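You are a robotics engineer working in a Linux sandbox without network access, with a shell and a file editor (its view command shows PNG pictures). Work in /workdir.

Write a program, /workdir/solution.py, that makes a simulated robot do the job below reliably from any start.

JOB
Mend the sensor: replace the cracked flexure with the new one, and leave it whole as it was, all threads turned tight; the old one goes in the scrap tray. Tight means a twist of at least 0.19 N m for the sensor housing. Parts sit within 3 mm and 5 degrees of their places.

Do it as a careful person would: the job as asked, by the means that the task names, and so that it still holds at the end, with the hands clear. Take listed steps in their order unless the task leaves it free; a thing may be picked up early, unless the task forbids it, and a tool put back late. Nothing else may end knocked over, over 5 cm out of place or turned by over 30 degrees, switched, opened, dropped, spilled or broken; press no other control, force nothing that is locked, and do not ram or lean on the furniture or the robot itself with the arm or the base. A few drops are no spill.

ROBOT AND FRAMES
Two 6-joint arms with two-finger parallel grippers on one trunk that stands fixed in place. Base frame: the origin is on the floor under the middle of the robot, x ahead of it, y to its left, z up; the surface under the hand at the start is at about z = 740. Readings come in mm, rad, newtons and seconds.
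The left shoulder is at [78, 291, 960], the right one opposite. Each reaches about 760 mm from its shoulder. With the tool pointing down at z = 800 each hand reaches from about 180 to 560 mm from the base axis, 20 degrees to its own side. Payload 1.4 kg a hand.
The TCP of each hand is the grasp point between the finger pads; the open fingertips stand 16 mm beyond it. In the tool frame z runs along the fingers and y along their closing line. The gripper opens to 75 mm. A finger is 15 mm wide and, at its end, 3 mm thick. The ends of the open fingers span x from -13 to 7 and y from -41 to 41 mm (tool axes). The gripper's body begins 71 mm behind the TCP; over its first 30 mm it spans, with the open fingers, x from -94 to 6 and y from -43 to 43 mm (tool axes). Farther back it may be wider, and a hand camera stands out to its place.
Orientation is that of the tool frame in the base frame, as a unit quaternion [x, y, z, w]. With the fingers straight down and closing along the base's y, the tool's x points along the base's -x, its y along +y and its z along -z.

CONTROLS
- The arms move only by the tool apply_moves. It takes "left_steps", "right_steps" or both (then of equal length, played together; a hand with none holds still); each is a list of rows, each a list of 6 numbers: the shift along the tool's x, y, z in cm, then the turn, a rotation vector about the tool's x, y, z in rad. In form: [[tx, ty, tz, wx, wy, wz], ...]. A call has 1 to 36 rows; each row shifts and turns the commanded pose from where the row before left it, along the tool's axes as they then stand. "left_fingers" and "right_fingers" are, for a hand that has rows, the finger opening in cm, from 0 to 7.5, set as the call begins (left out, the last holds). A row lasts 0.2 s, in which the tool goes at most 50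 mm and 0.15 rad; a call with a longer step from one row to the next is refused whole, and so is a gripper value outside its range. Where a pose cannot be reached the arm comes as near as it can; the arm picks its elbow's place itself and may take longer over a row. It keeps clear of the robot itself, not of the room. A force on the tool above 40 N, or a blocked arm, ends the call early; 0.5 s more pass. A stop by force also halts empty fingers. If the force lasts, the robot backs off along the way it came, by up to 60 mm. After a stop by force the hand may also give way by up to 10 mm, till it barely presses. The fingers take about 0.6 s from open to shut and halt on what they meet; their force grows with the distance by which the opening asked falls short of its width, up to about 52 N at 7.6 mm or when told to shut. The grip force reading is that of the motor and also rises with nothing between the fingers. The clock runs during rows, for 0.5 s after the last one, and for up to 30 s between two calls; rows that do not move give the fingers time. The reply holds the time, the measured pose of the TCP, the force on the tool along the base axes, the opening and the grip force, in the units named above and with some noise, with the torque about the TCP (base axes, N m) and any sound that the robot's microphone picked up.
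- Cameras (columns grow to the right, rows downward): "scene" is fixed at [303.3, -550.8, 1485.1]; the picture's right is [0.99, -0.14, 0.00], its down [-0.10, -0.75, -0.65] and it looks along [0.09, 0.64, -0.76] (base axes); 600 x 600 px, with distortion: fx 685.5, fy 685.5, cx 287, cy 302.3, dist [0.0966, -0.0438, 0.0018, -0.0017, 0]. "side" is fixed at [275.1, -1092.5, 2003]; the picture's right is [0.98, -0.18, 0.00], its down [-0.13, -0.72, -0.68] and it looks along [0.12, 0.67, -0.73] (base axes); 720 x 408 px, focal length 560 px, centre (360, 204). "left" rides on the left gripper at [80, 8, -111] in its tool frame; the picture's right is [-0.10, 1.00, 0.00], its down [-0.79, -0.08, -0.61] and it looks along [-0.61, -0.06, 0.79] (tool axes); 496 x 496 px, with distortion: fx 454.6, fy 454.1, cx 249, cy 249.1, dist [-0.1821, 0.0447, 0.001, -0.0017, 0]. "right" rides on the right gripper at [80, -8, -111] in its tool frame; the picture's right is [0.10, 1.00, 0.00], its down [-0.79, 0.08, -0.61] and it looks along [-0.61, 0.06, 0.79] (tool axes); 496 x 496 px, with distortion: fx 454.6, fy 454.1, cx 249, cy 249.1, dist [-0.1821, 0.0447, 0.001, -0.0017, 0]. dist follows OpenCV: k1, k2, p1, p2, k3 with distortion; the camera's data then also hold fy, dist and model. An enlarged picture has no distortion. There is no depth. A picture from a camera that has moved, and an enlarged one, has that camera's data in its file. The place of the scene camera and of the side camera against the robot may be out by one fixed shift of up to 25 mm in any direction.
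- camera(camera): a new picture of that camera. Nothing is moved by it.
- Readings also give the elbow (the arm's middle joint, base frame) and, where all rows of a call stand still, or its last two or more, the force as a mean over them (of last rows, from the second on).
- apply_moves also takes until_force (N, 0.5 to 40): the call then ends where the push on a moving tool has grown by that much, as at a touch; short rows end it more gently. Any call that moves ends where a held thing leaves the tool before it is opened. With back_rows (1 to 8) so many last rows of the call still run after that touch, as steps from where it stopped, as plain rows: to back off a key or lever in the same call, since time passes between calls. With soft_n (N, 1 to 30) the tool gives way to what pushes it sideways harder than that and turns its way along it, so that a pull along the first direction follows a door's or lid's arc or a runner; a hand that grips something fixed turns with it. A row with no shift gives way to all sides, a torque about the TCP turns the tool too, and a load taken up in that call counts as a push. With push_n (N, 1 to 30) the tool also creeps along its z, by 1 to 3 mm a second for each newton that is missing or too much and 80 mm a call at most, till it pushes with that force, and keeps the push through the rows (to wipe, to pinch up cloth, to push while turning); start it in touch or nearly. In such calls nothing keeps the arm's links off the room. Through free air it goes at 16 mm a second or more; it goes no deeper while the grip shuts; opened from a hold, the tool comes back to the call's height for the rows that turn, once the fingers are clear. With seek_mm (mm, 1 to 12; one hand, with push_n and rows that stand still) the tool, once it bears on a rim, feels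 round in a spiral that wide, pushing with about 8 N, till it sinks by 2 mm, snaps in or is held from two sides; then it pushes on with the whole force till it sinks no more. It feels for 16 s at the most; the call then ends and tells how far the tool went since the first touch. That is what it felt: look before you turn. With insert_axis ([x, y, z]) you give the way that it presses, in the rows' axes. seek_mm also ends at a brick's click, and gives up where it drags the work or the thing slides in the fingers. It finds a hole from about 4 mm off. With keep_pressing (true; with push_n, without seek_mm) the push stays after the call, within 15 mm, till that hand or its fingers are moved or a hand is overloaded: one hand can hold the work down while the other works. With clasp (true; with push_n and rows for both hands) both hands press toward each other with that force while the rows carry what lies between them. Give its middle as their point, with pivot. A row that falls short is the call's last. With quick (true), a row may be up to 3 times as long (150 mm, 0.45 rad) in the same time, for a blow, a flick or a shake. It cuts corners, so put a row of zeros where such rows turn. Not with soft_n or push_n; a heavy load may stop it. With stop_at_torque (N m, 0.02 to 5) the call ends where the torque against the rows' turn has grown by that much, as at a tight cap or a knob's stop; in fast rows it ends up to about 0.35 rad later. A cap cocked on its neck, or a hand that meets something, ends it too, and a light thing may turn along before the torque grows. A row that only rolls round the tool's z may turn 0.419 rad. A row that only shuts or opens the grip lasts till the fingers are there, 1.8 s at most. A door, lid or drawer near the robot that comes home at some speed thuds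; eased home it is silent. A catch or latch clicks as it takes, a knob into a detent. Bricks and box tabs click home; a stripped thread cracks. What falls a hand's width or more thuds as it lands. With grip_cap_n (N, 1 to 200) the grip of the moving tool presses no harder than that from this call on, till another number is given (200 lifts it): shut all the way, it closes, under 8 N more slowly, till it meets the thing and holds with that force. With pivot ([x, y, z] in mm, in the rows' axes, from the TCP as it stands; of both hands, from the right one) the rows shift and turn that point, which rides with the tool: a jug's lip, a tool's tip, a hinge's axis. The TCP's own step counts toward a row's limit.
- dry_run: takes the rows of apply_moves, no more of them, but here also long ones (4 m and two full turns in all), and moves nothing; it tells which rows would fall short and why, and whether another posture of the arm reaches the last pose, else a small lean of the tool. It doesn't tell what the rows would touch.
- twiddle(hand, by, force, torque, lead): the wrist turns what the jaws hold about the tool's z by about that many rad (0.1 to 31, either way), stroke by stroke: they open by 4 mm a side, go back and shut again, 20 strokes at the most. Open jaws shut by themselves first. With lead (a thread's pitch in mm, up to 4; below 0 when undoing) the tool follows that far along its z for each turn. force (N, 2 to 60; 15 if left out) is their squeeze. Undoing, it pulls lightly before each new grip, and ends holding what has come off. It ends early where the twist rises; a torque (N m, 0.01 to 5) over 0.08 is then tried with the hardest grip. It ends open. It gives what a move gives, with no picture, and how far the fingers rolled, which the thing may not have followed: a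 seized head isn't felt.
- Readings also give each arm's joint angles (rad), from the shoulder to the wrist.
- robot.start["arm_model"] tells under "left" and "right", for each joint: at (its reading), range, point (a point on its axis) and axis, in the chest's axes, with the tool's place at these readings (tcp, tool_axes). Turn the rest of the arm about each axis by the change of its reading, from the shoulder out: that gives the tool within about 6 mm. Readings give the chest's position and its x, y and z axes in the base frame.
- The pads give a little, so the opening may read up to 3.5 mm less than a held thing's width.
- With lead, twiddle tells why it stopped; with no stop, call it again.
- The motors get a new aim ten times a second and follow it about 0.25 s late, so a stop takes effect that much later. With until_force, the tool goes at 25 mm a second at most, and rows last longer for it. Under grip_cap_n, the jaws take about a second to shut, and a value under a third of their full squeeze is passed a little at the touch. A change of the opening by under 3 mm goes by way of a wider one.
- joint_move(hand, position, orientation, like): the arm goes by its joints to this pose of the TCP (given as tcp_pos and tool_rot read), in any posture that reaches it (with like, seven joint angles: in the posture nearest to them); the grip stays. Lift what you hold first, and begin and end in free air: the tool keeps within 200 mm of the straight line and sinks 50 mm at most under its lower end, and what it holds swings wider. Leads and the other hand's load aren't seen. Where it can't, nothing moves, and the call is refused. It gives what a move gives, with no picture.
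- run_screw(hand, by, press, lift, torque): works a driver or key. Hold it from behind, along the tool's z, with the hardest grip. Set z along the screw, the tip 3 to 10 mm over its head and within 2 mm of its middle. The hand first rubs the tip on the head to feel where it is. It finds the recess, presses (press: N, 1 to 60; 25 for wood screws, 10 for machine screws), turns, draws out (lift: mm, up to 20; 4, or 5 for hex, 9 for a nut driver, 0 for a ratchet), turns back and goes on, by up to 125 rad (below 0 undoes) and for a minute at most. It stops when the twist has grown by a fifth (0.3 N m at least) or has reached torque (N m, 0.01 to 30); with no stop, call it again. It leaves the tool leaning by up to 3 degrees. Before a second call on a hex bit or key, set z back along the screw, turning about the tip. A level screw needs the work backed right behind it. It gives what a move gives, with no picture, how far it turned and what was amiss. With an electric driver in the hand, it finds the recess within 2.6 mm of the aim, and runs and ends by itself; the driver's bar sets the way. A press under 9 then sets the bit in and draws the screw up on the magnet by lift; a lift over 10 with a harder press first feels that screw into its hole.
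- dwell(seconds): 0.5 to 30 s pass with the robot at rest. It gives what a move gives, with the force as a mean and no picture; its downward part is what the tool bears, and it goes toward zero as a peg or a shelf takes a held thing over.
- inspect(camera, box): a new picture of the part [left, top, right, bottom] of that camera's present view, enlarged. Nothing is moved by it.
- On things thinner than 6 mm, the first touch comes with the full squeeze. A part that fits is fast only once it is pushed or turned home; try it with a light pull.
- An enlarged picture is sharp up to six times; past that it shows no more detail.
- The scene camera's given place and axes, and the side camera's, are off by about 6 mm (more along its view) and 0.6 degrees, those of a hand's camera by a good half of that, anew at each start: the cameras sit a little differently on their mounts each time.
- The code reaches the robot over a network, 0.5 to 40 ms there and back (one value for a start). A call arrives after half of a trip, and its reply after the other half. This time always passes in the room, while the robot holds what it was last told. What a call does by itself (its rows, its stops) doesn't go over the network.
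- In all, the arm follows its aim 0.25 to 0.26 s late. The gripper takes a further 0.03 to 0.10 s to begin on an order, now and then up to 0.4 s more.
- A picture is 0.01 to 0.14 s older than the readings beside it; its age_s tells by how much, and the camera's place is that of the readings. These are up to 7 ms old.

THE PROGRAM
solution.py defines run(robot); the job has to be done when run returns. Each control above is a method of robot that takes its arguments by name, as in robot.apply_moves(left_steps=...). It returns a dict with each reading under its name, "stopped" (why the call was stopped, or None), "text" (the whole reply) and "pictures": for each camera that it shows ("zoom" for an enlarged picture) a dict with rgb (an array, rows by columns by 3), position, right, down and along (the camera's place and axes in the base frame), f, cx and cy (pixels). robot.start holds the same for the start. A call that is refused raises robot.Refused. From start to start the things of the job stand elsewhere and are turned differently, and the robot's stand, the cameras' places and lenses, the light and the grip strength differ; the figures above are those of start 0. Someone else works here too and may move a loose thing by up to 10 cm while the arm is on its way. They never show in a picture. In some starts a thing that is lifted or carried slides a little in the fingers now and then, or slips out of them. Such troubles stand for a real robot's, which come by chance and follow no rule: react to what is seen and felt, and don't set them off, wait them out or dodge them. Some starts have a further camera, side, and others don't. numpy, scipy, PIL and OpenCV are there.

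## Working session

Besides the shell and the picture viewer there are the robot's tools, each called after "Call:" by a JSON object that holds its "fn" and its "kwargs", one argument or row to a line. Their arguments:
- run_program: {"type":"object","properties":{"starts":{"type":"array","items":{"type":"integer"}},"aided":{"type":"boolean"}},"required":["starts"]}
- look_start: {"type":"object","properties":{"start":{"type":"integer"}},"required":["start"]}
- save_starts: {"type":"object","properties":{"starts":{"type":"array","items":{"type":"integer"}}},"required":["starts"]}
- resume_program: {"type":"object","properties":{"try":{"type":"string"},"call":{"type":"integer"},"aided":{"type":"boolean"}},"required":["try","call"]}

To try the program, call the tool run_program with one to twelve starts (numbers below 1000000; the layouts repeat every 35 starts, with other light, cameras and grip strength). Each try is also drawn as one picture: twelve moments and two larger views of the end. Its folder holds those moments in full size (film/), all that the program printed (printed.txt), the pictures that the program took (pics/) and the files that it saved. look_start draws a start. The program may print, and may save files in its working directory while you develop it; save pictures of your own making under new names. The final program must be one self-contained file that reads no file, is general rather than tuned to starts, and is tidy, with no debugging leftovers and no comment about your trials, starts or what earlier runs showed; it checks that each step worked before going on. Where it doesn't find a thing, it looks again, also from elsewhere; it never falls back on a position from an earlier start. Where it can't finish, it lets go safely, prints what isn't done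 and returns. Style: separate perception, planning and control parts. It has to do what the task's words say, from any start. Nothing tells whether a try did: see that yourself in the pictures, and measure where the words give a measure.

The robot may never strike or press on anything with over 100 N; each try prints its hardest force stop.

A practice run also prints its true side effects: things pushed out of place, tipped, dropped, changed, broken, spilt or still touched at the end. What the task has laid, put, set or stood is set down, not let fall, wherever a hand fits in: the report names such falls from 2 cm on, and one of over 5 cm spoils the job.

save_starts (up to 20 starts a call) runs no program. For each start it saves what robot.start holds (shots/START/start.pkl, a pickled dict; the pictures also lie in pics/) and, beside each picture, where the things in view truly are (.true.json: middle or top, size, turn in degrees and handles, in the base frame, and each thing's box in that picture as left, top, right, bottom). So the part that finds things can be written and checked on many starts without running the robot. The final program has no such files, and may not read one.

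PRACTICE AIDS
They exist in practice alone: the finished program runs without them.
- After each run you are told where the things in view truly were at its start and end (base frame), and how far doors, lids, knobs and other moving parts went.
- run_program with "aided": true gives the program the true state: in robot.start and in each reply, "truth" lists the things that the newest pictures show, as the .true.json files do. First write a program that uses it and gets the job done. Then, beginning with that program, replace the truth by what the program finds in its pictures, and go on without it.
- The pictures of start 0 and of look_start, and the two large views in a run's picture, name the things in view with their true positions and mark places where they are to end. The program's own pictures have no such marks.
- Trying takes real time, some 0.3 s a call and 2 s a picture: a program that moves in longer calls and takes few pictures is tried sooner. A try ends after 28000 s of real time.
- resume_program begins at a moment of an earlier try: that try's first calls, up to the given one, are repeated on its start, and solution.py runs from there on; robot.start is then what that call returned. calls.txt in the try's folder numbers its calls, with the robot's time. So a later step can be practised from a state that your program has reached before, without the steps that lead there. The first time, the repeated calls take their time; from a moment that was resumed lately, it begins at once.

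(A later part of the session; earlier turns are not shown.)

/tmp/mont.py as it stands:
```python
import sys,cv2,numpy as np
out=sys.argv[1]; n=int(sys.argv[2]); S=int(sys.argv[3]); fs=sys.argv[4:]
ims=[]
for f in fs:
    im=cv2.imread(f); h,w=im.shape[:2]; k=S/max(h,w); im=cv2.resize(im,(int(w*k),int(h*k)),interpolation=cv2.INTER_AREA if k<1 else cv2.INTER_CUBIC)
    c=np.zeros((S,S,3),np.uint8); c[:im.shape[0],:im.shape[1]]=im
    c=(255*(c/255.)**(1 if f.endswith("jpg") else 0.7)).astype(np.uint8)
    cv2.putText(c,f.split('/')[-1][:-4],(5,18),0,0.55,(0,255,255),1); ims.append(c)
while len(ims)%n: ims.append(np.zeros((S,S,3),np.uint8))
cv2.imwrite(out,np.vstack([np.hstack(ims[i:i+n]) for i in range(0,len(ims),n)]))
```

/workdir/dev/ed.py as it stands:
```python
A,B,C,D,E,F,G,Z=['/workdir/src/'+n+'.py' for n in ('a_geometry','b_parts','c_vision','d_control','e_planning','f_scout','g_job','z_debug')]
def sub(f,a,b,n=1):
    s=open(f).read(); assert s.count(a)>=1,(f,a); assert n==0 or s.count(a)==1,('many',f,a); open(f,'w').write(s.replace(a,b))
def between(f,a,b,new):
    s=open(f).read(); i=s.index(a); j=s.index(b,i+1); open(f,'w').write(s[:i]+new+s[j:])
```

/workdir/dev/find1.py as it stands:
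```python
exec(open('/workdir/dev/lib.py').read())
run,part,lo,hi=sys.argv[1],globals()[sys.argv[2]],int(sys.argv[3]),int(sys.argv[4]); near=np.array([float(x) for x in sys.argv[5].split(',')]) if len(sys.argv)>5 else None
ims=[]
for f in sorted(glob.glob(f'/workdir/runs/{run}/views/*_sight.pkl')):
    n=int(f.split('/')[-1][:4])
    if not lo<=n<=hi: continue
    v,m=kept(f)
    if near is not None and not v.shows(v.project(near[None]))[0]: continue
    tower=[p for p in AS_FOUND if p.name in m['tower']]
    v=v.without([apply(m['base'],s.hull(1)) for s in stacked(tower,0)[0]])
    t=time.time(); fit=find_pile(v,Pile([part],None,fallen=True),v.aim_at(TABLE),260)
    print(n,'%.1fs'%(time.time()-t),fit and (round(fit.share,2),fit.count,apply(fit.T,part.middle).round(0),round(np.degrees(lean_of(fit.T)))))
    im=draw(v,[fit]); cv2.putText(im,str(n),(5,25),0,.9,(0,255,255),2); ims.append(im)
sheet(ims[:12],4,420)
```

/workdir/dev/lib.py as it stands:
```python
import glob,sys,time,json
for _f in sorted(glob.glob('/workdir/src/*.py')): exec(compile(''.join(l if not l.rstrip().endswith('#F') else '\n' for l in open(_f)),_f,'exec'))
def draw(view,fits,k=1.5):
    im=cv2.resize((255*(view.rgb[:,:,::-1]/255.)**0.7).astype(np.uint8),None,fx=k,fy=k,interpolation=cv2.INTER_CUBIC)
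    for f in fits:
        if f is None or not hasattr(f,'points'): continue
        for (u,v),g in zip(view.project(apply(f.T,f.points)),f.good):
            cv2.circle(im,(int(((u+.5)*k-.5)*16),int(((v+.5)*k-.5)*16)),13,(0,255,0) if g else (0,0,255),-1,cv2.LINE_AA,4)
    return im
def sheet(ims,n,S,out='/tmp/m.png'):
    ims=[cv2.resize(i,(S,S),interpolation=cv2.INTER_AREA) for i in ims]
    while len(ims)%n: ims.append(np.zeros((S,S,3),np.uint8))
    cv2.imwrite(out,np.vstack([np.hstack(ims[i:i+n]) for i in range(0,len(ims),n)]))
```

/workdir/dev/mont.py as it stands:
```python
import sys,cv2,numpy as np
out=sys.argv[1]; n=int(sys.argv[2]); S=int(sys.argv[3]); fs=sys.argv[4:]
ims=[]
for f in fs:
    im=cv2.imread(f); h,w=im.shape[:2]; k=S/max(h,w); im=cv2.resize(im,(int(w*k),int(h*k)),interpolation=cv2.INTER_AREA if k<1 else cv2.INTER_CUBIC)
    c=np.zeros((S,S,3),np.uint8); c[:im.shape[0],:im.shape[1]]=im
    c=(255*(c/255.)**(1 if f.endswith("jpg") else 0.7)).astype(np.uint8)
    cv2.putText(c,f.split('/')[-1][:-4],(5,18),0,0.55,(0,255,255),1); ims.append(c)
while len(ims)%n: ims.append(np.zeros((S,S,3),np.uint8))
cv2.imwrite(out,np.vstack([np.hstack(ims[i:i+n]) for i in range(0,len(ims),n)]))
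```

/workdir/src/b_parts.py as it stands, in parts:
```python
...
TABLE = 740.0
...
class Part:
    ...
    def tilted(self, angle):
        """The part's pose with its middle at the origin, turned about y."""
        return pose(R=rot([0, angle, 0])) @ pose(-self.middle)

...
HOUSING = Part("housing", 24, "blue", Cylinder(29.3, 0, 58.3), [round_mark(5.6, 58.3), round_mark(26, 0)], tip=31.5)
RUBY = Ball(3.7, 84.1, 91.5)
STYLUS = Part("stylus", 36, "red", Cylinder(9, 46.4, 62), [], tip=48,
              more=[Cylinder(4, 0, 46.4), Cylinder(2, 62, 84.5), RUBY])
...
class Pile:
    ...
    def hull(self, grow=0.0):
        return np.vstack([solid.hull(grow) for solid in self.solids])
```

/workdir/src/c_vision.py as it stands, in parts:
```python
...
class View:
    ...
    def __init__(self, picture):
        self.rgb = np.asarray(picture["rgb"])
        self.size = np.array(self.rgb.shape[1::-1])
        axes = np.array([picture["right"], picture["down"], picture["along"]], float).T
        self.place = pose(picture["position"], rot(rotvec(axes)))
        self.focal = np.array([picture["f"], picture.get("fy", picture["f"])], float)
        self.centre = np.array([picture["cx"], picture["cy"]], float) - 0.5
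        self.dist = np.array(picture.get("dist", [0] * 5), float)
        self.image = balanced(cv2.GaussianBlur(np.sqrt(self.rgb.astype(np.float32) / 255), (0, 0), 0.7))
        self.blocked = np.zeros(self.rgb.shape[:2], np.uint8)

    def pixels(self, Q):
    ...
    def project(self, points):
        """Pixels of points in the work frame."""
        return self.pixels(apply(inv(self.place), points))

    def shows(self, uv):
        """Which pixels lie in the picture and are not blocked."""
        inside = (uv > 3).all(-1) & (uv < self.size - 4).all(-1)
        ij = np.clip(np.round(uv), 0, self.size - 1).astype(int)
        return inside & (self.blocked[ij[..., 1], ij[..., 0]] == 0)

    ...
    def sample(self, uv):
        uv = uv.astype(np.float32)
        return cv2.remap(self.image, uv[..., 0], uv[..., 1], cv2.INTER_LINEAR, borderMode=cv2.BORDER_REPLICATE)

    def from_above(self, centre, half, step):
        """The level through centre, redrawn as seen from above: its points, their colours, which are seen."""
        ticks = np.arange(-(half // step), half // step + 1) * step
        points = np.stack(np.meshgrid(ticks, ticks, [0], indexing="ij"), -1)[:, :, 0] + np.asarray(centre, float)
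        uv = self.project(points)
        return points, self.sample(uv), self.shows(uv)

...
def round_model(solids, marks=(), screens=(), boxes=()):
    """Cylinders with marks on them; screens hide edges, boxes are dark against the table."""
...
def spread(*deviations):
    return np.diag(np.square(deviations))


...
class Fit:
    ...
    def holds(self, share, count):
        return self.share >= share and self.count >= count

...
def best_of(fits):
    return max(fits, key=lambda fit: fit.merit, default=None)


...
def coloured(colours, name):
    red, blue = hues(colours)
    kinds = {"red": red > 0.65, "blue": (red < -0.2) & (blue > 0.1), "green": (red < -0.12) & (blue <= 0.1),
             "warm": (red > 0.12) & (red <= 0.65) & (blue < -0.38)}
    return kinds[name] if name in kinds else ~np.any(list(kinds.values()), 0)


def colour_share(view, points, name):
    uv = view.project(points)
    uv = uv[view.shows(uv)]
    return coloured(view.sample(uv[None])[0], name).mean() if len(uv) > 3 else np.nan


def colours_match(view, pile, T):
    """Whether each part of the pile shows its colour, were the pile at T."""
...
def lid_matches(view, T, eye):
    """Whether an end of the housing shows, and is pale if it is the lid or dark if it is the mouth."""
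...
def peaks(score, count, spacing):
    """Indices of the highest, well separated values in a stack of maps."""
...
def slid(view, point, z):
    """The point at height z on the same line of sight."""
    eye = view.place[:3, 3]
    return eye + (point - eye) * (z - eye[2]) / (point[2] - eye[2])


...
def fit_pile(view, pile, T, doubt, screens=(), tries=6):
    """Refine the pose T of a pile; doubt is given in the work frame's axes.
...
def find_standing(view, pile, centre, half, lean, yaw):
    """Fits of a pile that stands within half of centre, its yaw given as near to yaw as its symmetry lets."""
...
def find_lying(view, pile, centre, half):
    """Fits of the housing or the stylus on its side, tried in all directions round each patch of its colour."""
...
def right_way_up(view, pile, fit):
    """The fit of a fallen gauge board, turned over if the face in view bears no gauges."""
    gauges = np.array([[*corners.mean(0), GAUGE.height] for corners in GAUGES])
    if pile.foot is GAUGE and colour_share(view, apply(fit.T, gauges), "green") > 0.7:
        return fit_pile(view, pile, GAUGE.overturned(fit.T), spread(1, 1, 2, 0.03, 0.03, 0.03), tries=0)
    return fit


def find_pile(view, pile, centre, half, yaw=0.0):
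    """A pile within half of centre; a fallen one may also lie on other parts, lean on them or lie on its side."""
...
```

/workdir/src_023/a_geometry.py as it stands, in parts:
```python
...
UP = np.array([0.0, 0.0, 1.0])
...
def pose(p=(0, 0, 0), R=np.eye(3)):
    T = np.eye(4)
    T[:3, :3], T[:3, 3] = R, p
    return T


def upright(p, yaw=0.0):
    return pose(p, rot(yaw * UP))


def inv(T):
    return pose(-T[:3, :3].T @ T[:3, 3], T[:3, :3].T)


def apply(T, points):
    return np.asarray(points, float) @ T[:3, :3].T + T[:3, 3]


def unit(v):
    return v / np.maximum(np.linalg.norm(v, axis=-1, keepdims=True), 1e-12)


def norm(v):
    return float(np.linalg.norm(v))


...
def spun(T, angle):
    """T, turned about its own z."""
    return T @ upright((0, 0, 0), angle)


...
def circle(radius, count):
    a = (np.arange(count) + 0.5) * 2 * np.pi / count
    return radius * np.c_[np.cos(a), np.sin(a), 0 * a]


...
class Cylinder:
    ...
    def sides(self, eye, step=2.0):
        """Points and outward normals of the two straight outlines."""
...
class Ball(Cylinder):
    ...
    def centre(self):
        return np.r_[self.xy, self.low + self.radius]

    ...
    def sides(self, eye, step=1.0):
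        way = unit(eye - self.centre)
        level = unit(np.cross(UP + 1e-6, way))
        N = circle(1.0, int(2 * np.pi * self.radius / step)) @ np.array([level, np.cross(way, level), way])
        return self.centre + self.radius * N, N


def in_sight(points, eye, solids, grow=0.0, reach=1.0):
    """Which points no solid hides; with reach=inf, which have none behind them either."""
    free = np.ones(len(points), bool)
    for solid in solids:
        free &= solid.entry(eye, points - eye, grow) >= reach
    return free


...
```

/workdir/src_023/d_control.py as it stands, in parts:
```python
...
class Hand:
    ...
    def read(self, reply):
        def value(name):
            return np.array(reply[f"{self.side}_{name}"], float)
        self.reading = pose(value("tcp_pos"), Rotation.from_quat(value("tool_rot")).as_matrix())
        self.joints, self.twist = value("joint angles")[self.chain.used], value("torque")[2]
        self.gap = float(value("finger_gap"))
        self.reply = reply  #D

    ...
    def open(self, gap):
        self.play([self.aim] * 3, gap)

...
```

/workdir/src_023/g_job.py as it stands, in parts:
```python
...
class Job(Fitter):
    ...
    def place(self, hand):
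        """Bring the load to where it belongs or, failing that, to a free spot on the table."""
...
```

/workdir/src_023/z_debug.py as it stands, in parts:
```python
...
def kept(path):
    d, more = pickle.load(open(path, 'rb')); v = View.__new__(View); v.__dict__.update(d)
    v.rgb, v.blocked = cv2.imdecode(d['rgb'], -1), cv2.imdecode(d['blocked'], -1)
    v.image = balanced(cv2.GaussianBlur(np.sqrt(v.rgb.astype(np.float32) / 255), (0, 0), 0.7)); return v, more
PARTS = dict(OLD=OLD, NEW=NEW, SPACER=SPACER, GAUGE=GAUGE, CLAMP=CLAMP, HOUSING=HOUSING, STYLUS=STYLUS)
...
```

View /tmp/m.png

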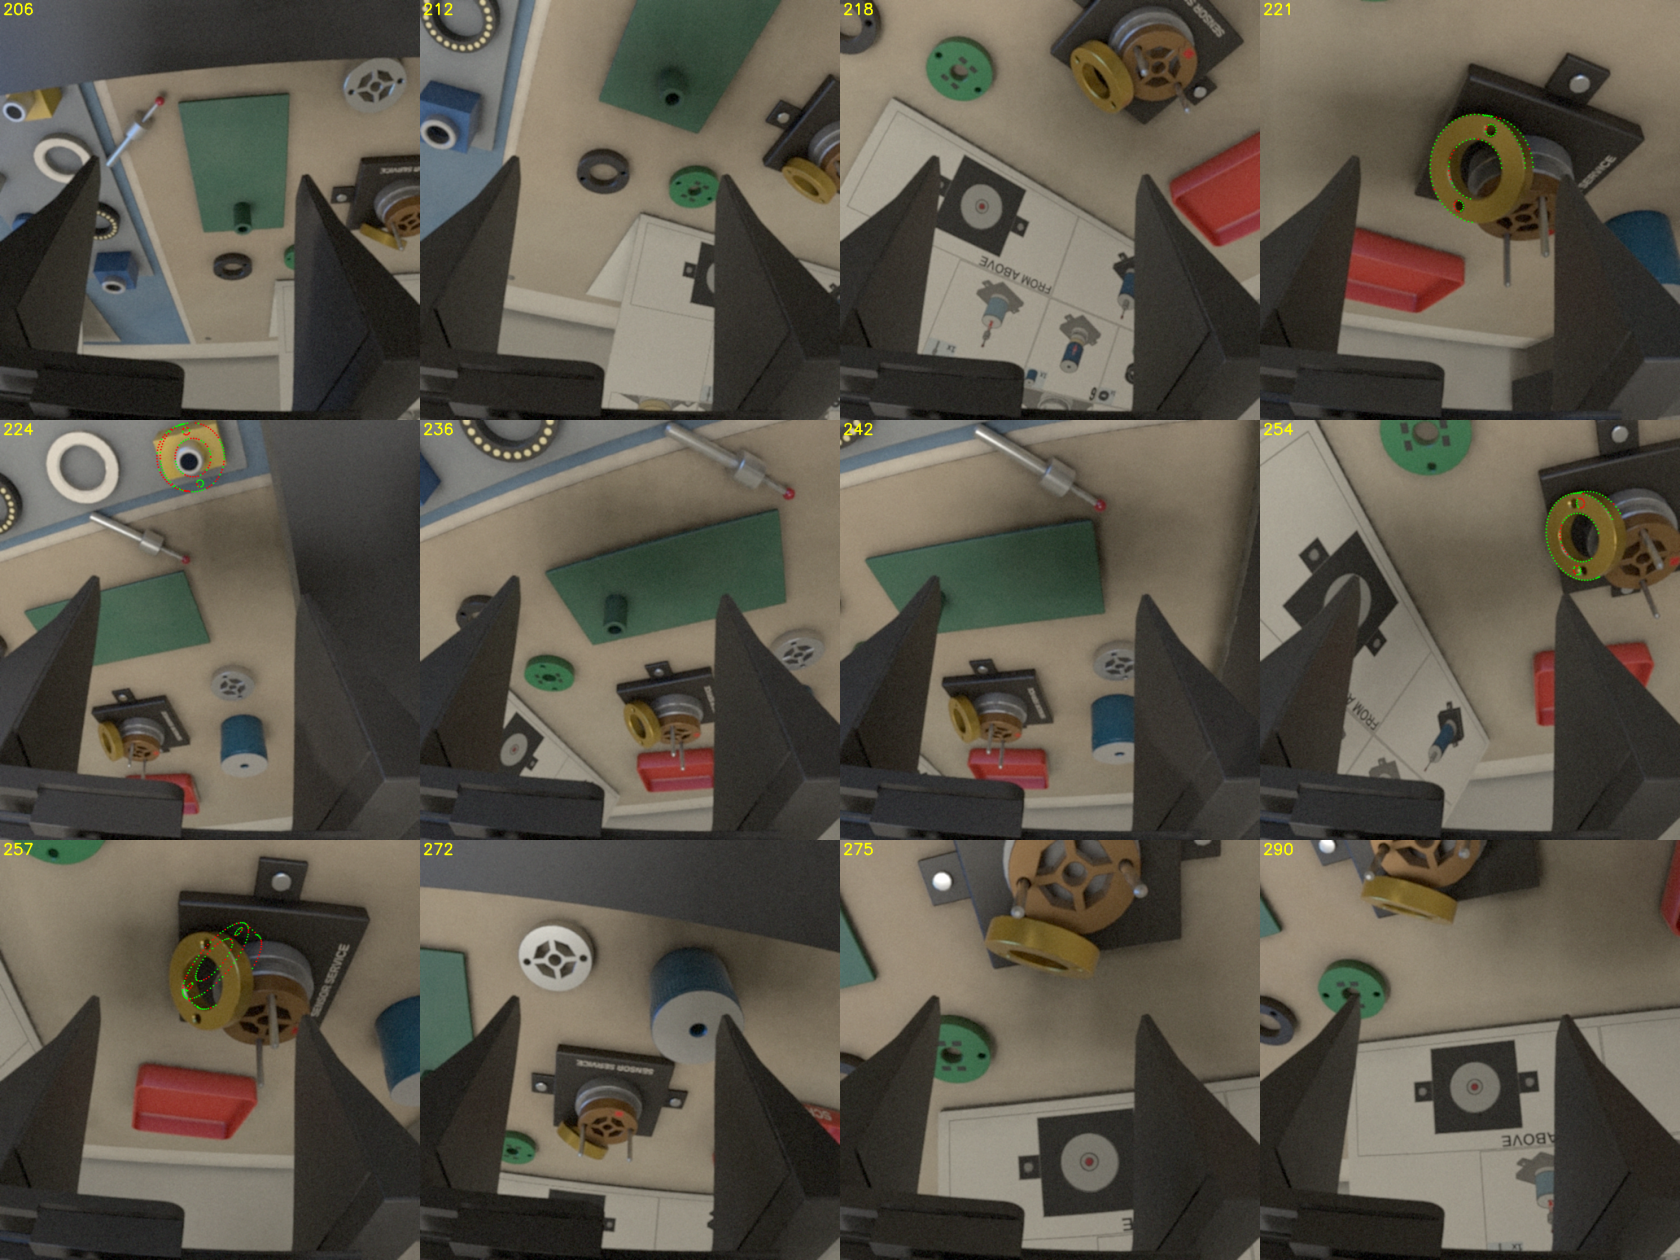

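```bash
cd /workdir; grep -E "clue stylus|observe stylus" runs/023_start53/log.txt | cut -c1-200 | head -40; d=runs/023_start53/dbg; ls $d | awk -F_ '$1>=53 && $1<=65' | tr '\n' ' '; python dev/mont.py /tmp/m.png 3 500 $(ls $d/005[4-9]*clue* $d/006[0-5]*clue* $d/006[0-5]*observe* | tail -6)
```

```text
[56 84s 181]   clue stylus 0 None
[59 86s 187]   clue stylus 0.14 [ 342.38 -129.89  742.03]
[62 90s 203]   clue stylus 0.54 [441.49 121.57 743.96]
[65 101s 222]   clue stylus 0.43 [474.62 157.7  744.39]
[65 101s 228]   observe stylus 0.60 87 [44.03 70.34 -3.57  0.76 -1.12 66.69] TRUTH [273.0, -262.0, 749.0] yaw 45.0 tilt 90 mine [468.3 149.8 744.8] yaw 68 lean 84.5
0053_040_lost.jpg 0056_041_base.jpg 0056_042_clue.jpg 0059_043_base.jpg 0059_044_clue.jpg 0062_045_base.jpg 0062_046_clue.jpg 0065_047_nobase.jpg 0065_048_clue.jpg 0065_049_observe.jpg 
```

View /tmp/m.png

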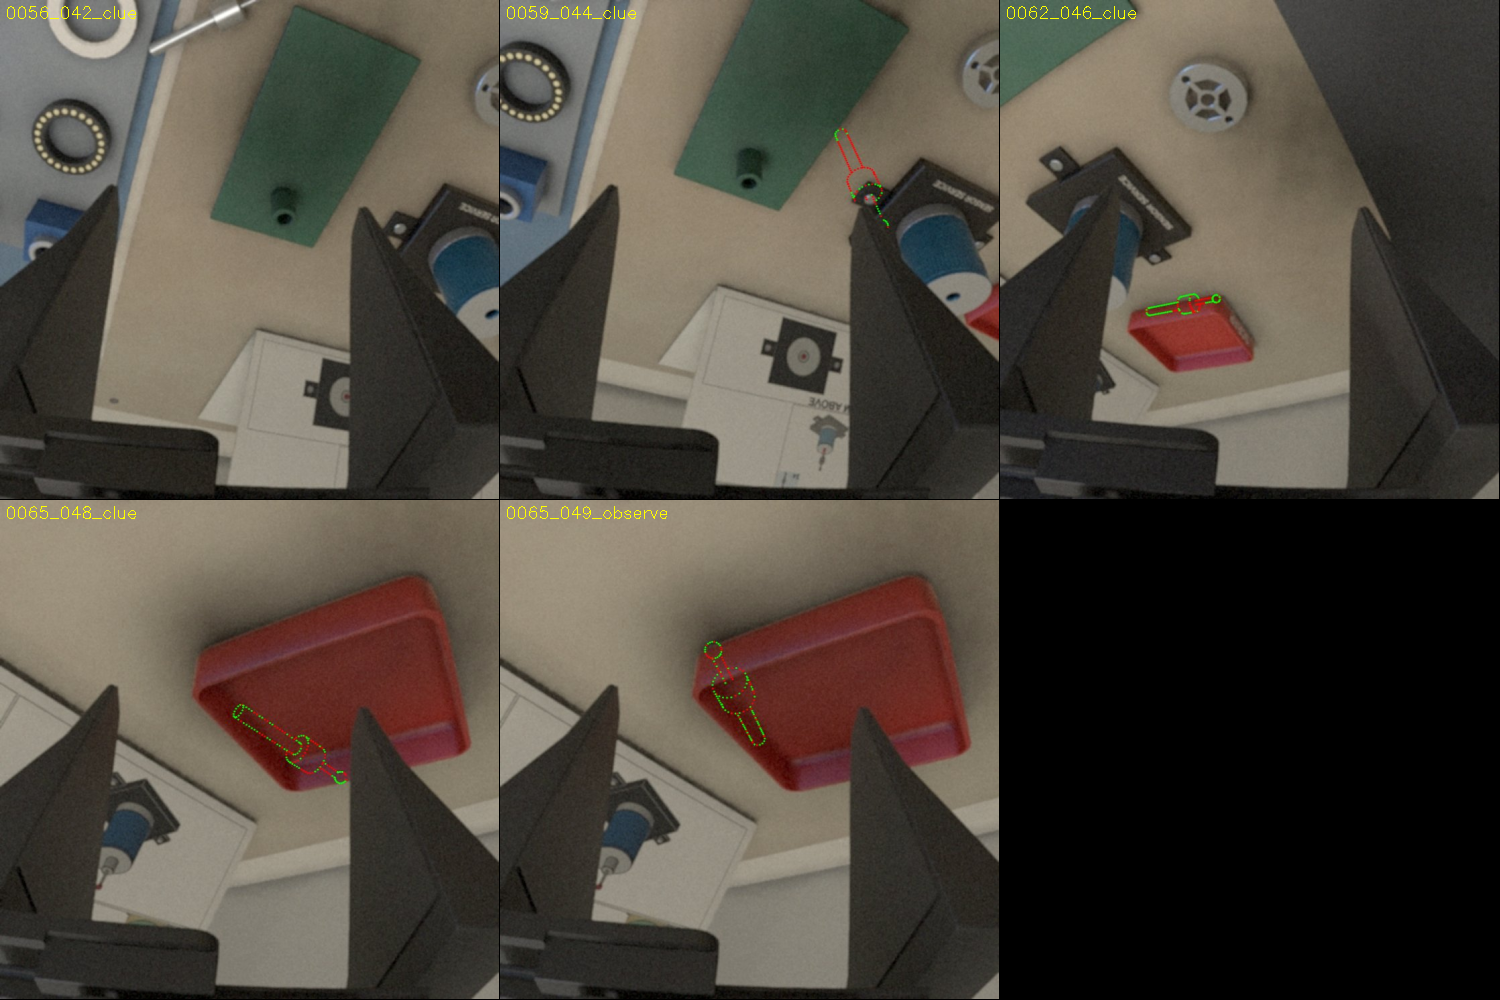

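```bash
cd /workdir; diff -r src src_023 | grep -c '^[<>]'; grep -n "colours_match\|def find_\|def right_way" src/*.py
```

```text
74
src/c_vision.py:280:def colours_match(view, pile, T):
src/c_vision.py:357:def find_base(view, tower, yaws, unsure=()):
src/c_vision.py:404:def find_standing(view, pile, centre, half, lean, yaw):
src/c_vision.py:414:            for turn in turns if colours_match(view, pile, T) else ():
src/c_vision.py:418:def find_lying(view, pile, centre, half):
src/c_vision.py:434:def find_leaning(view, pile, near):
src/c_vision.py:443:def right_way_up(view, pile, fit):
src/c_vision.py:451:def find_pile(view, pile, centre, half, yaw=0.0):
src/c_vision.py:464:        if colours_match(view, pile, fit.T) and -12 < apply(fit.T, pile.hull())[:, 2].min() - TABLE < 35:
src/f_scout.py:118:    def find_sensor(self):
src/f_scout.py:201:                if fit.T[2, 3] > site.T[2, 3] - 7 and colours_match(view, pile, fit.T):
src/f_scout.py:214:            if not (self.observe(view, thing, 40) and colours_match(view.without(self.hulls(thing)), thing, thing.T)):
```

```bash
cd /workdir; cat > /tmp/e.py <<'EOF'
exec(open('/workdir/dev/ed.py').read())
between(C,'def colours_match','def lid_matches','''def colours_match(view, pile, T, least=0.25):
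    """Whether each part of the pile shows its colour, were the pile at T."""
    eye = apply(inv(T), view.place[:3, 3])
    for part in pile.parts:
        rise = (part.seat - pile.foot.seat) * UP
        if part is STYLUS:
            patches = [(circle(1.5, 8) + RUBY.centre, "red"), (np.outer(np.arange(34, 62, 2), UP), "plain")]
        else:
            ends = [circle(part.body.radius - 2.5, 40) + z * UP for z in (0, part.height) if part.pinned]
            points = np.vstack([circle(part.body.radius, 60) + part.middle, *ends])
            patches = [(points[in_sight(points + rise, eye, pile.solids, -0.45)], part.colour)]
        if any(colour_share(view, apply(T, points + rise), colour) < least for points, colour in patches):
            return False
    return pile.foot is not HOUSING or lid_matches(view, T, eye)


''')
between(C,'def find_lying','def right_way_up','''def find_lying(view, pile, centre, half):
    """Fits of a part that lies on its side or leans, tried in all directions round each patch of its colour."""
    part = pile.foot
    spot, size, count = (RUBY.centre, 5, 48) if part is STYLUS else (part.middle, 35, 8 if part.pinned else 16)
    stances = [part.prone, *(pose(z * UP) @ part.tilted(lean) for z, lean in ((18, 0.4), (27, 0.8), (30, 1.15))
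                             if part.pinned)]
    points, colours, seen = view.from_above([*centre[:2], TABLE + apply(part.prone, spot)[2]], half, 1.5)
    striking = np.linalg.norm(colours - np.median(view.image, (0, 1)), axis=2) > 0.07
    votes = (coloured(colours, part.colour) & striking & seen).astype(np.float32)
    score = cv2.blur(votes, (size, size)) - cv2.blur(votes, (3 * size, 3 * size))
    for _, i, j, value in peaks(score[None], 3, 2 * size):
        guesses = [upright(slid(view, points[i, j], TABLE + apply(T, spot)[2]), yaw) @ pose(-apply(T, spot)) @ T
                   for T in stances for yaw in np.arange(count * (value > 0.2)) * 2 * np.pi / count]
        lean = 0.2 if part.pinned else 0.05
        rough = [fit_pile(view, pile, T, spread(6, 6, 6, lean, lean, 4 / count), tries=0) for T in guesses]
        rough = sorted((fit for fit in rough if colours_match(view, pile, fit.T, 0.5)), key=lambda fit: -fit.merit)
        for fit, turn in itertools.product(rough[:3], np.arange(6 if part.pinned else 1) * np.pi / 6):
            yield fit_pile(view, pile, spun(fit.T, turn), spread(3, 3, 5, 0.12, 0.12, 0.12), tries=3 * (turn == 0))


''')
between(C,'def find_pile','def fit_spares','''def find_pile(view, pile, centre, half, yaw=0.0):
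    """A pile within half of centre; a fallen one may also lie on other parts, lean on them or lie on its side."""
    fits, heights = [], (2, 13, 24) if pile.fallen and pile.foot.pinned else (2,)

    def candidates():
        for z in heights:
            yield from find_standing(view, pile, [*centre[:2], TABLE + z], half, 0.1 + 0.05 * pile.fallen, yaw)
        if pile.fallen and not any(fit.holds(0.78, 60) for fit in fits):
            yield from find_lying(view, pile, centre, half)

    for fit in candidates():
        if colours_match(view, pile, fit.T) and -12 < apply(fit.T, pile.hull())[:, 2].min() - TABLE < 35:
            fits.append(fit)
            if fit.holds(0.85, 60):
                break
    return right_way_up(view, pile, best_of(fits)) if fits else None


''')
EOF
python /tmp/e.py; python dev/find1.py 023_start53 SPACER 200 323 410,-30,775 & (sed 's#sheet(ims\[:12\],4,420)#pass#' dev/find1.py > /tmp/f2.py; python /tmp/f2.py 023_start53 STYLUS 53 245 > /tmp/o2.txt); wait; cat /tmp/o2.txt
```

```text
206 4.6s (np.float64(0.81), 182, array([413., -34., 778.]), 51)
212 1.5s (np.float64(0.85), 152, array([413., -30., 775.]), 53)
218 2.0s (np.float64(0.77), 137, array([411., -33., 778.]), 53)
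221 3.1s (np.float64(0.61), 119, array([412., -35., 771.]), 72)
224 3.7s (np.float64(0.86), 174, array([ 220., -340.,  759.]), 79)
236 2.7s (np.float64(0.75), 155, array([409., -29., 767.]), 52)
242 2.3s (np.float64(0.67), 140, array([418., -27., 775.]), 60)
254 3.5s (np.float64(0.65), 101, array([408., -20., 753.]), 31)
257 3.1s (np.float64(0.68), 129, array([409., -27., 766.]), 87)
272 2.0s (np.float64(0.65), 94, array([425., -28., 765.]), 27)
275 2.0s (np.float64(0.57), 77, array([405., -28., 772.]), 40)
290 2.1s (np.float64(0.69), 81, array([405., -24., 783.]), 65)
299 0.9s None
302 0.7s None
308 3.3s (np.float64(0.72), 94, array([416., -33., 770.]), 52)
314 2.1s (np.float64(0.63), 117, array([411., -43., 770.]), 62)
320 2.3s (np.float64(0.74), 131, array([411., -33., 778.]), 53)
323 2.5s (np.float64(0.56), 81, array([405., -30., 773.]), 43)
56 0.3s (np.float64(0.38), 51, array([546., -81., 798.]), 9)
59 0.3s (np.float64(0.33), 30, array([ 347., -115.,  800.]), 6)
62 5.5s (np.float64(0.7), 98, array([363., 160., 746.]), 85)
65 5.7s (np.float64(0.67), 47, array([440., 252., 748.]), 85)
68 5.8s (np.float64(0.54), 60, array([389., 113., 752.]), 79)
71 6.1s (np.float64(0.73), 32, array([384., 237., 750.]), 88)
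74 2.0s (np.float64(0.57), 66, array([608., -12., 749.]), 79)
76 1.3s (np.float64(0.75), 15, array([593., -59., 750.]), 85)
78 0.4s (np.float64(0.5), 46, array([341., -14., 795.]), 8)
86 0.3s (np.float64(0.49), 59, array([335.,  -8., 797.]), 2)
92 0.4s (np.float64(0.2), 25, array([467.,  15., 798.]), 3)
118 4.6s (np.float64(0.42), 65, array([376., 124., 752.]), 91)
121 4.3s (np.float64(0.74), 34, array([355., 154., 747.]), 82)
126 4.0s (np.float64(0.61), 33, array([397., 126., 744.]), 84)
129 4.3s (np.float64(0.7), 40, array([359., 160., 748.]), 83)
131 4.1s (np.float64(0.83), 19, array([332., 115., 750.]), 83)
133 3.7s (np.float64(0.62), 69, array([343.,   6., 794.]), 3)
137 5.1s (np.float64(0.81), 63, array([477.,  90., 749.]), 89)
149 4.8s (np.float64(0.5), 80, array([353.,  94., 752.]), 84)
152 4.8s (np.float64(0.65), 94, array([363., 165., 744.]), 84)
155 5.2s (np.float64(0.59), 92, array([368., 194., 742.]), 83)
158 5.9s (np.float64(0.61), 96, array([354., 124., 747.]), 82)
160 6.3s (np.float64(0.64), 101, array([350., 114., 753.]), 82)
162 4.7s (np.float64(0.61), 86, array([363.,  91., 748.]), 85)
167 4.4s (np.float64(0.69), 98, array([301.,  64., 796.]), 6)
170 0.1s None
175 0.2s (np.float64(0.17), 18, array([ 605., -174.,  801.]), 9)
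178 4.9s (np.float64(0.47), 63, array([255.,  -8., 799.]), 5)
180 4.8s (np.float64(0.65), 47, array([369.,  15., 797.]), 3)
182 8.5s (np.float64(0.82), 56, array([365.,  15., 796.]), 3)
186 8.0s (np.float64(0.61), 55, array([359.,  14., 799.]), 5)
189 5.7s (np.float64(0.48), 71, array([425.,  67., 750.]), 87)
194 4.5s (np.float64(0.58), 64, array([374.,  35., 747.]), 79)
197 5.0s (np.float64(0.72), 104, array([366., 162., 745.]), 80)
200 0.2s None
203 5.0s (np.float64(0.66), 91, array([364., 159., 747.]), 82)
206 2.4s (np.float64(0.67), 100, array([ 282., -264.,  742.]), 90)
209 4.8s (np.float64(0.66), 44, array([451., 208., 748.]), 83)
212 0.2s None
215 9.2s (np.float64(0.5), 73, array([362., 161., 744.]), 83)
218 6.1s (np.float64(0.78), 32, array([494., 205., 749.]), 92)
221 4.9s (np.float64(0.54), 79, array([403.,   1., 750.]), 85)
224 1.8s (np.float64(0.68), 110, array([ 277., -263.,  747.]), 90)
227 4.6s (np.float64(0.63), 93, array([362., 160., 747.]), 83)
230 4.4s (np.float64(0.64), 47, array([347., 156., 746.]), 83)
233 4.6s (np.float64(0.85), 23, array([375., 180., 747.]), 83)
236 1.9s (np.float64(0.63), 93, array([ 276., -261.,  743.]), 86)
239 5.1s (np.float64(0.65), 35, array([399., 120., 748.]), 84)
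242 2.3s (np.float64(0.69), 116, array([ 276., -261.,  748.]), 79)
245 6.8s (np.float64(0.45), 64, array([362., 177., 755.]), 89)
```

```bash
cd /workdir; cat > /tmp/e.py <<'EOF'
exec(open('/workdir/dev/ed.py').read())
between(C,'def colours_match','def lid_matches','''def skin(part, eye):
    """Points of a part that show its colour from eye, in its own frame."""
    if part is STYLUS:
        return circle(1.5, 8) + RUBY.centre
    ends = [circle(part.body.radius - 2.5, 40) + z * UP for z in (0, part.height) if part.pinned]
    points = np.vstack([circle(part.body.radius, 60) + part.middle, *ends])
    return points[in_sight(points, eye, part.solids, -0.45)]


def colours_match(view, pile, T):
    """Whether each part of the pile shows its colour, were the pile at T."""
    eye = apply(inv(T), view.place[:3, 3])
    for part in pile.parts:
        rise = (part.seat - pile.foot.seat) * UP
        points = skin(part, eye - rise) + rise
        if colour_share(view, apply(T, points[in_sight(points, eye, pile.solids, -0.45)]), part.colour) < 0.25:
            return False
    if pile.foot is STYLUS and colour_share(view, apply(T, np.outer(np.arange(36, 80, 2), UP)), "plain") < 0.6:
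        return False
    return pile.foot is not HOUSING or lid_matches(view, T, eye)


def striking(view, colours, name):
    """Which colours are of this kind and unlike the table's."""
    return coloured(colours, name) & (np.linalg.norm(colours - view.ground, axis=-1) > 0.07)


def likeness(view, part, T):
    """From 0 to 1: how much more the part's colour shows on it than just outside its outline, were it at T."""
    def share(points):
        uv = view.project(apply(T, points))
        return striking(view, view.sample(uv[None])[0], part.colour)[view.shows(uv)].sum() / max(view.shows(uv).sum(), 4)

    eye, solid = apply(inv(T), view.place[:3, 3]), RUBY if part is STYLUS else part.body
    P, N, _ = round_model([solid])(eye)
    outside = P + 2.5 * N
    return 0.5 + (share(skin(part, eye)) - share(outside[in_sight(outside, eye, [solid], 1.0, np.inf)])) / 2


''')
sub(C,'''        self.blocked = np.zeros(self.rgb.shape[:2], np.uint8)
''','''        self.ground = np.median(self.image[:self.size[1] // 2:4, ::4], (0, 1))
        self.blocked = np.zeros(self.rgb.shape[:2], np.uint8)
''')
sub(Z,"(0, 0), 0.7)); return v, more","(0, 0), 0.7)); v.ground = np.median(v.image[:v.size[1] // 2:4, ::4], (0, 1)); return v, more")
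sub(C,'''    striking = np.linalg.norm(colours - np.median(view.image, (0, 1)), axis=2) > 0.07
    votes = (coloured(colours, part.colour) & striking & seen).astype(np.float32)
''','''    votes = (striking(view, colours, part.colour) & seen).astype(np.float32)
''')
sub(C,'''        rough = sorted((fit for fit in rough if colours_match(view, pile, fit.T, 0.5)), key=lambda fit: -fit.merit)
''','''        rough = [fit for fit in rough if colours_match(view, pile, fit.T)]
        rough.sort(key=lambda fit: -fit.merit * likeness(view, part, fit.T) ** 4)
''')
sub(C,'''            fits.append(fit)
            if fit.holds(0.85, 60):
                break
    return right_way_up(view, pile, best_of(fits)) if fits else None
''','''            fits.append(fit)
            if fit.holds(0.85, 60):
                break
    fits.sort(key=lambda fit: -fit.merit * likeness(view, pile.foot, fit.T) ** 4)
    return right_way_up(view, pile, fits[0]) if fits else None
''')
sub('/workdir/dev/find1.py',"(round(fit.share,2),fit.count,","('%.2f L %.2f'%(fit.share,likeness(v,part,fit.T)),fit.count,")
EOF
python /tmp/e.py; python dev/find1.py 023_start53 SPACER 200 323 410,-30,775 & (sed 's#sheet(ims\[:12\],4,420)#pass#' dev/find1.py > /tmp/f2.py; python /tmp/f2.py 023_start53 STYLUS 190 245 > /tmp/o2.txt); wait; cat /tmp/o2.txt
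```

```text
206 3.8s ('0.78 L 0.87', 128, array([415., -31., 775.]), 53)
212 1.8s ('0.85 L 0.87', 152, array([413., -30., 775.]), 53)
218 2.4s ('0.77 L 0.98', 137, array([411., -33., 778.]), 53)
221 3.3s ('0.63 L 0.87', 94, array([410., -26., 767.]), 40)
224 3.9s ('0.83 L 0.68', 160, array([ 220., -340.,  759.]), 101)
236 2.6s ('0.66 L 0.88', 100, array([412., -30., 774.]), 53)
242 2.4s ('0.60 L 0.88', 94, array([412., -30., 775.]), 71)
254 4.7s ('0.81 L 0.99', 118, array([412., -34., 778.]), 53)
257 3.7s ('0.68 L 0.94', 96, array([410., -35., 779.]), 67)
272 3.0s ('0.65 L 0.94', 91, array([426., -28., 765.]), 26)
275 3.0s ('0.62 L 0.69', 117, array([408., -30., 775.]), 65)
290 2.9s ('0.69 L 0.66', 82, array([405., -24., 783.]), 65)
299 0.9s None
302 0.9s None
308 4.3s ('0.87 L 0.60', 167, array([ 228., -338.,  767.]), 62)
314 3.0s ('0.69 L 0.86', 103, array([411., -30., 774.]), 95)
320 2.7s ('0.74 L 0.97', 131, array([411., -33., 778.]), 53)
323 3.9s ('0.60 L 0.78', 88, array([409., -33., 776.]), 84)Traceback (most recent call last):
  File "/tmp/f2.py", line 11, in <module>
    t=time.time(); fit=find_pile(v,Pile([part],None,fallen=True),v.aim_at(TABLE),260)
                       ~~~~~~~~~^^^^^^^^^^^^^^^^^^^^^^^^^^^^^^^^^^^^^^^^^^^^^^^^^^^^^
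  File "/workdir/src/c_vision.py", line 480, in find_pile
    for fit in candidates():
               ~~~~~~~~~~^^
  File "/workdir/src/c_vision.py", line 478, in candidates
    yield from find_lying(view, pile, centre, half)
  File "/workdir/src/c_vision.py", line 457, in find_lying
    rough.sort(key=lambda fit: -fit.merit * likeness(view, part, fit.T) ** 4)
    ~~~~~~~~~~^^^^^^^^^^^^^^^^^^^^^^^^^^^^^^^^^^^^^^^^^^^^^^^^^^^^^^^^^^^^^^^
  File "/workdir/src/c_vision.py", line 457, in <lambda>
    rough.sort(key=lambda fit: -fit.merit * likeness(view, part, fit.T) ** 4)
                                            ~~~~~~~~^^^^^^^^^^^^^^^^^^^
  File "/workdir/src/c_vision.py", line 315, in likeness
    P, N, _ = round_model([solid])(eye)
              ~~~~~~~~~~~^^^^^^^^^
  File "/workdir/src/c_vision.py", line 101, in round_model
    level, out = joined([*rims.values(), *marks])
                 ~~~~~~^^^^^^^^^^^^^^^^^^^^^^^^^^
  File "/workdir/src/b_parts.py", line 28, in joined
    return np.vstack([m[0] for m in marks]), np.vstack([m[1] for m in marks])
           ~~~~~~~~~^^^^^^^^^^^^^^^^^^^^^^^
    return _nx.concatenate(arrs, 0, dtype=dtype, casting=casting)
           ~~~~~~~~~~~~~~~^^^^^^^^^^^^^^^^^^^^^^^^^^^^^^^^^^^^^^^
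ValueError: need at least one array to concatenate
```

View /tmp/m.png

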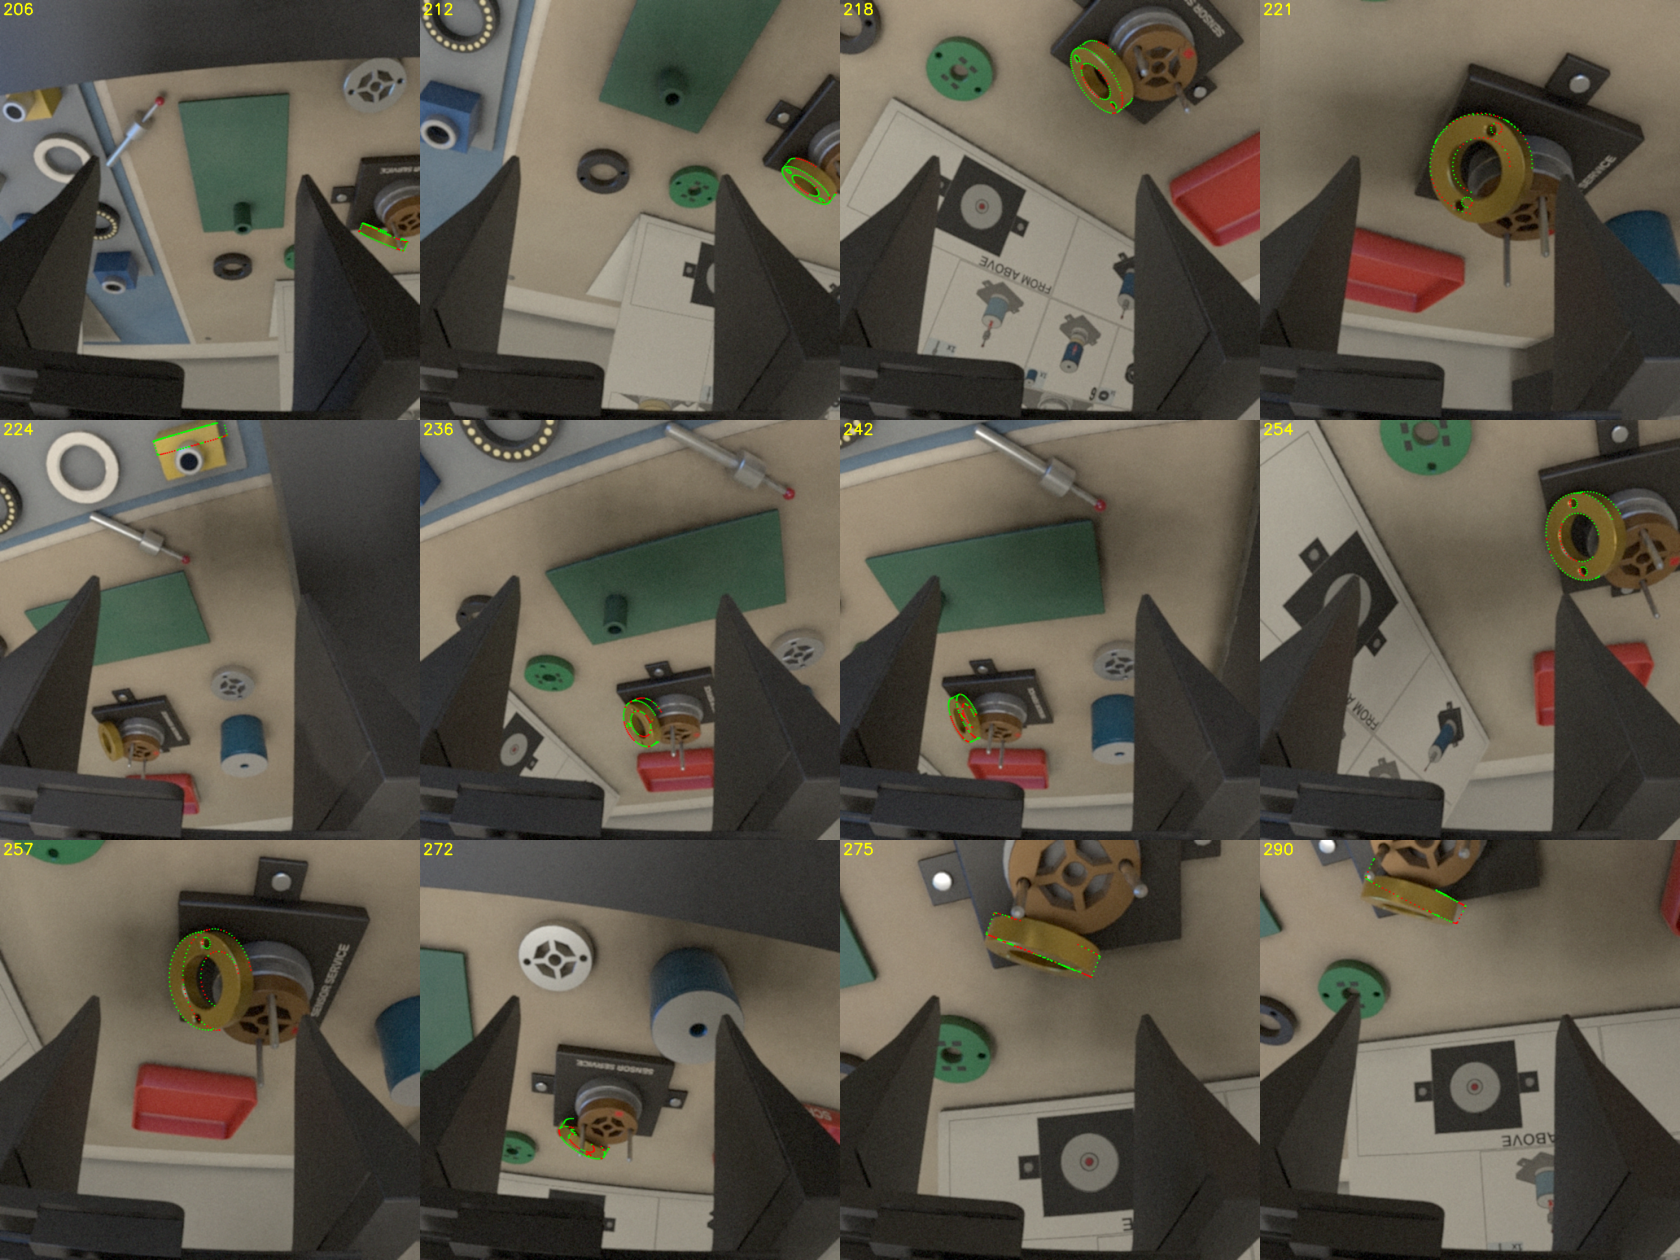

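```bash
cd /workdir; cat > /tmp/e.py <<'EOF'
exec(open('/workdir/dev/ed.py').read())
sub(C,'''    eye, solid = apply(inv(T), view.place[:3, 3]), RUBY if part is STYLUS else part.body
    P, N, _ = round_model([solid])(eye)
''','''    eye, solid = apply(inv(T), view.place[:3, 3]), RUBY if part is STYLUS else part.body
    P, N = RUBY.sides(eye) if part is STYLUS else round_model([solid])(eye)[:2]
''')
sub(C,'''    return pile.foot is not HOUSING or lid_matches(view, T, eye)
''','''    if pile.foot.pinned:
        return abs(unit(eye - pile.foot.middle)[2]) > 0.25  # seen edge-on, a ring looks like any block
    return pile.foot is STYLUS or lid_matches(view, T, eye)
''')
EOF
python /tmp/e.py; python dev/find1.py 023_start53 STYLUS 190 330 276,-262,749 & (sed 's#sheet(ims\[:12\],4,420)#pass#' dev/find1.py > /tmp/f2.py; python /tmp/f2.py 023_start53 STYLUS 56 200 > /tmp/o2.txt); wait; echo; cat /tmp/o2.txt
```

```text
200 0.6s ('0.43 L 0.50', 57, array([ 361., -330.,  798.]), 11)
206 3.0s ('0.67 L 1.00', 100, array([ 282., -264.,  742.]), 90)
224 2.6s ('0.68 L 1.00', 110, array([ 277., -263.,  747.]), 90)
236 2.3s ('0.63 L 1.00', 93, array([ 276., -261.,  743.]), 86)
242 3.8s ('0.60 L 1.00', 93, array([ 276., -262.,  749.]), 87)
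260 2.8s ('0.67 L 0.88', 108, array([ 277., -263.,  747.]), 88)
269 2.5s ('0.75 L 1.00', 112, array([ 277., -262.,  749.]), 89)
278 3.3s ('0.63 L 1.00', 91, array([ 278., -262.,  748.]), 85)
293 3.7s ('0.63 L 1.00', 96, array([ 274., -262.,  752.]), 85)
302 0.8s ('0.50 L 0.50', 65, array([ 360., -327.,  801.]), 11)
308 4.1s ('0.68 L 1.00', 102, array([ 282., -264.,  744.]), 90)

56 0.7s ('0.52 L 0.50', 67, array([ 361., -331.,  797.]), 11)
59 0.7s ('0.41 L 0.50', 58, array([ 356., -318.,  797.]), 6)
62 6.4s ('0.46 L 0.67', 64, array([517., 249., 748.]), 84)
65 4.8s ('0.67 L 0.65', 47, array([440., 252., 748.]), 85)
68 5.6s ('0.77 L 0.68', 20, array([454., 115., 750.]), 84)
71 4.8s ('0.75 L 0.72', 27, array([384., 237., 752.]), 85)
74 1.8s ('0.57 L 0.88', 66, array([608., -12., 749.]), 79)
76 1.4s ('0.75 L 0.88', 15, array([593., -59., 750.]), 85)
78 0.7s ('0.57 L 0.50', 80, array([387.,  34., 794.]), 1)
86 0.7s ('0.70 L 0.50', 72, array([334.,  18., 793.]), 9)
92 0.7s ('0.55 L 0.50', 77, array([383.,  43., 797.]), 1)
118 6.4s ('0.82 L 0.73', 14, array([376., 237., 749.]), 84)
121 6.4s ('0.80 L 0.70', 24, array([395., 116., 747.]), 83)
126 5.3s ('0.87 L 0.81', 13, array([360., 154., 750.]), 84)
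129 6.2s ('0.72 L 0.72', 34, array([350., 157., 747.]), 79)
131 8.1s ('0.83 L 0.74', 19, array([332., 115., 750.]), 83)
133 6.4s ('0.94 L 0.77', 16, array([346., 128., 748.]), 84)
137 7.1s ('0.81 L 0.66', 63, array([477.,  90., 749.]), 89)
149 7.7s ('0.50 L 0.70', 80, array([353.,  94., 752.]), 84)
152 8.0s ('0.53 L 0.74', 85, array([354.,  96., 745.]), 79)
155 7.5s ('0.54 L 0.72', 86, array([331., 105., 750.]), 82)
158 7.8s ('0.54 L 0.76', 87, array([362.,  96., 745.]), 86)
160 6.3s ('0.57 L 0.78', 89, array([344., 121., 748.]), 83)
162 6.6s ('0.61 L 0.74', 86, array([363.,  91., 748.]), 85)
167 7.3s ('0.68 L 0.74', 99, array([320.,  64., 794.]), 2)
170 0.9s ('0.54 L 0.50', 78, array([ 477., -209.,  797.]), 3)
175 0.9s ('0.46 L 0.50', 65, array([ 470., -213.,  794.]), 4)
178 6.6s ('0.68 L 0.71', 23, array([352., 225., 748.]), 84)
180 5.7s ('0.46 L 0.76', 76, array([351.,  89., 752.]), 82)
182 5.6s ('0.71 L 0.83', 30, array([379., 128., 749.]), 84)
186 5.6s ('0.85 L 0.82', 23, array([380., 135., 748.]), 84)
189 6.0s ('0.89 L 0.73', 17, array([424., 132., 749.]), 83)
194 5.3s ('0.58 L 0.81', 64, array([374.,  35., 747.]), 79)
197 5.6s ('0.81 L 0.62', 21, array([460., 122., 753.]), 85)
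200 0.4s ('0.43 L 0.50', 57, array([ 361., -330.,  798.]), 11)
```

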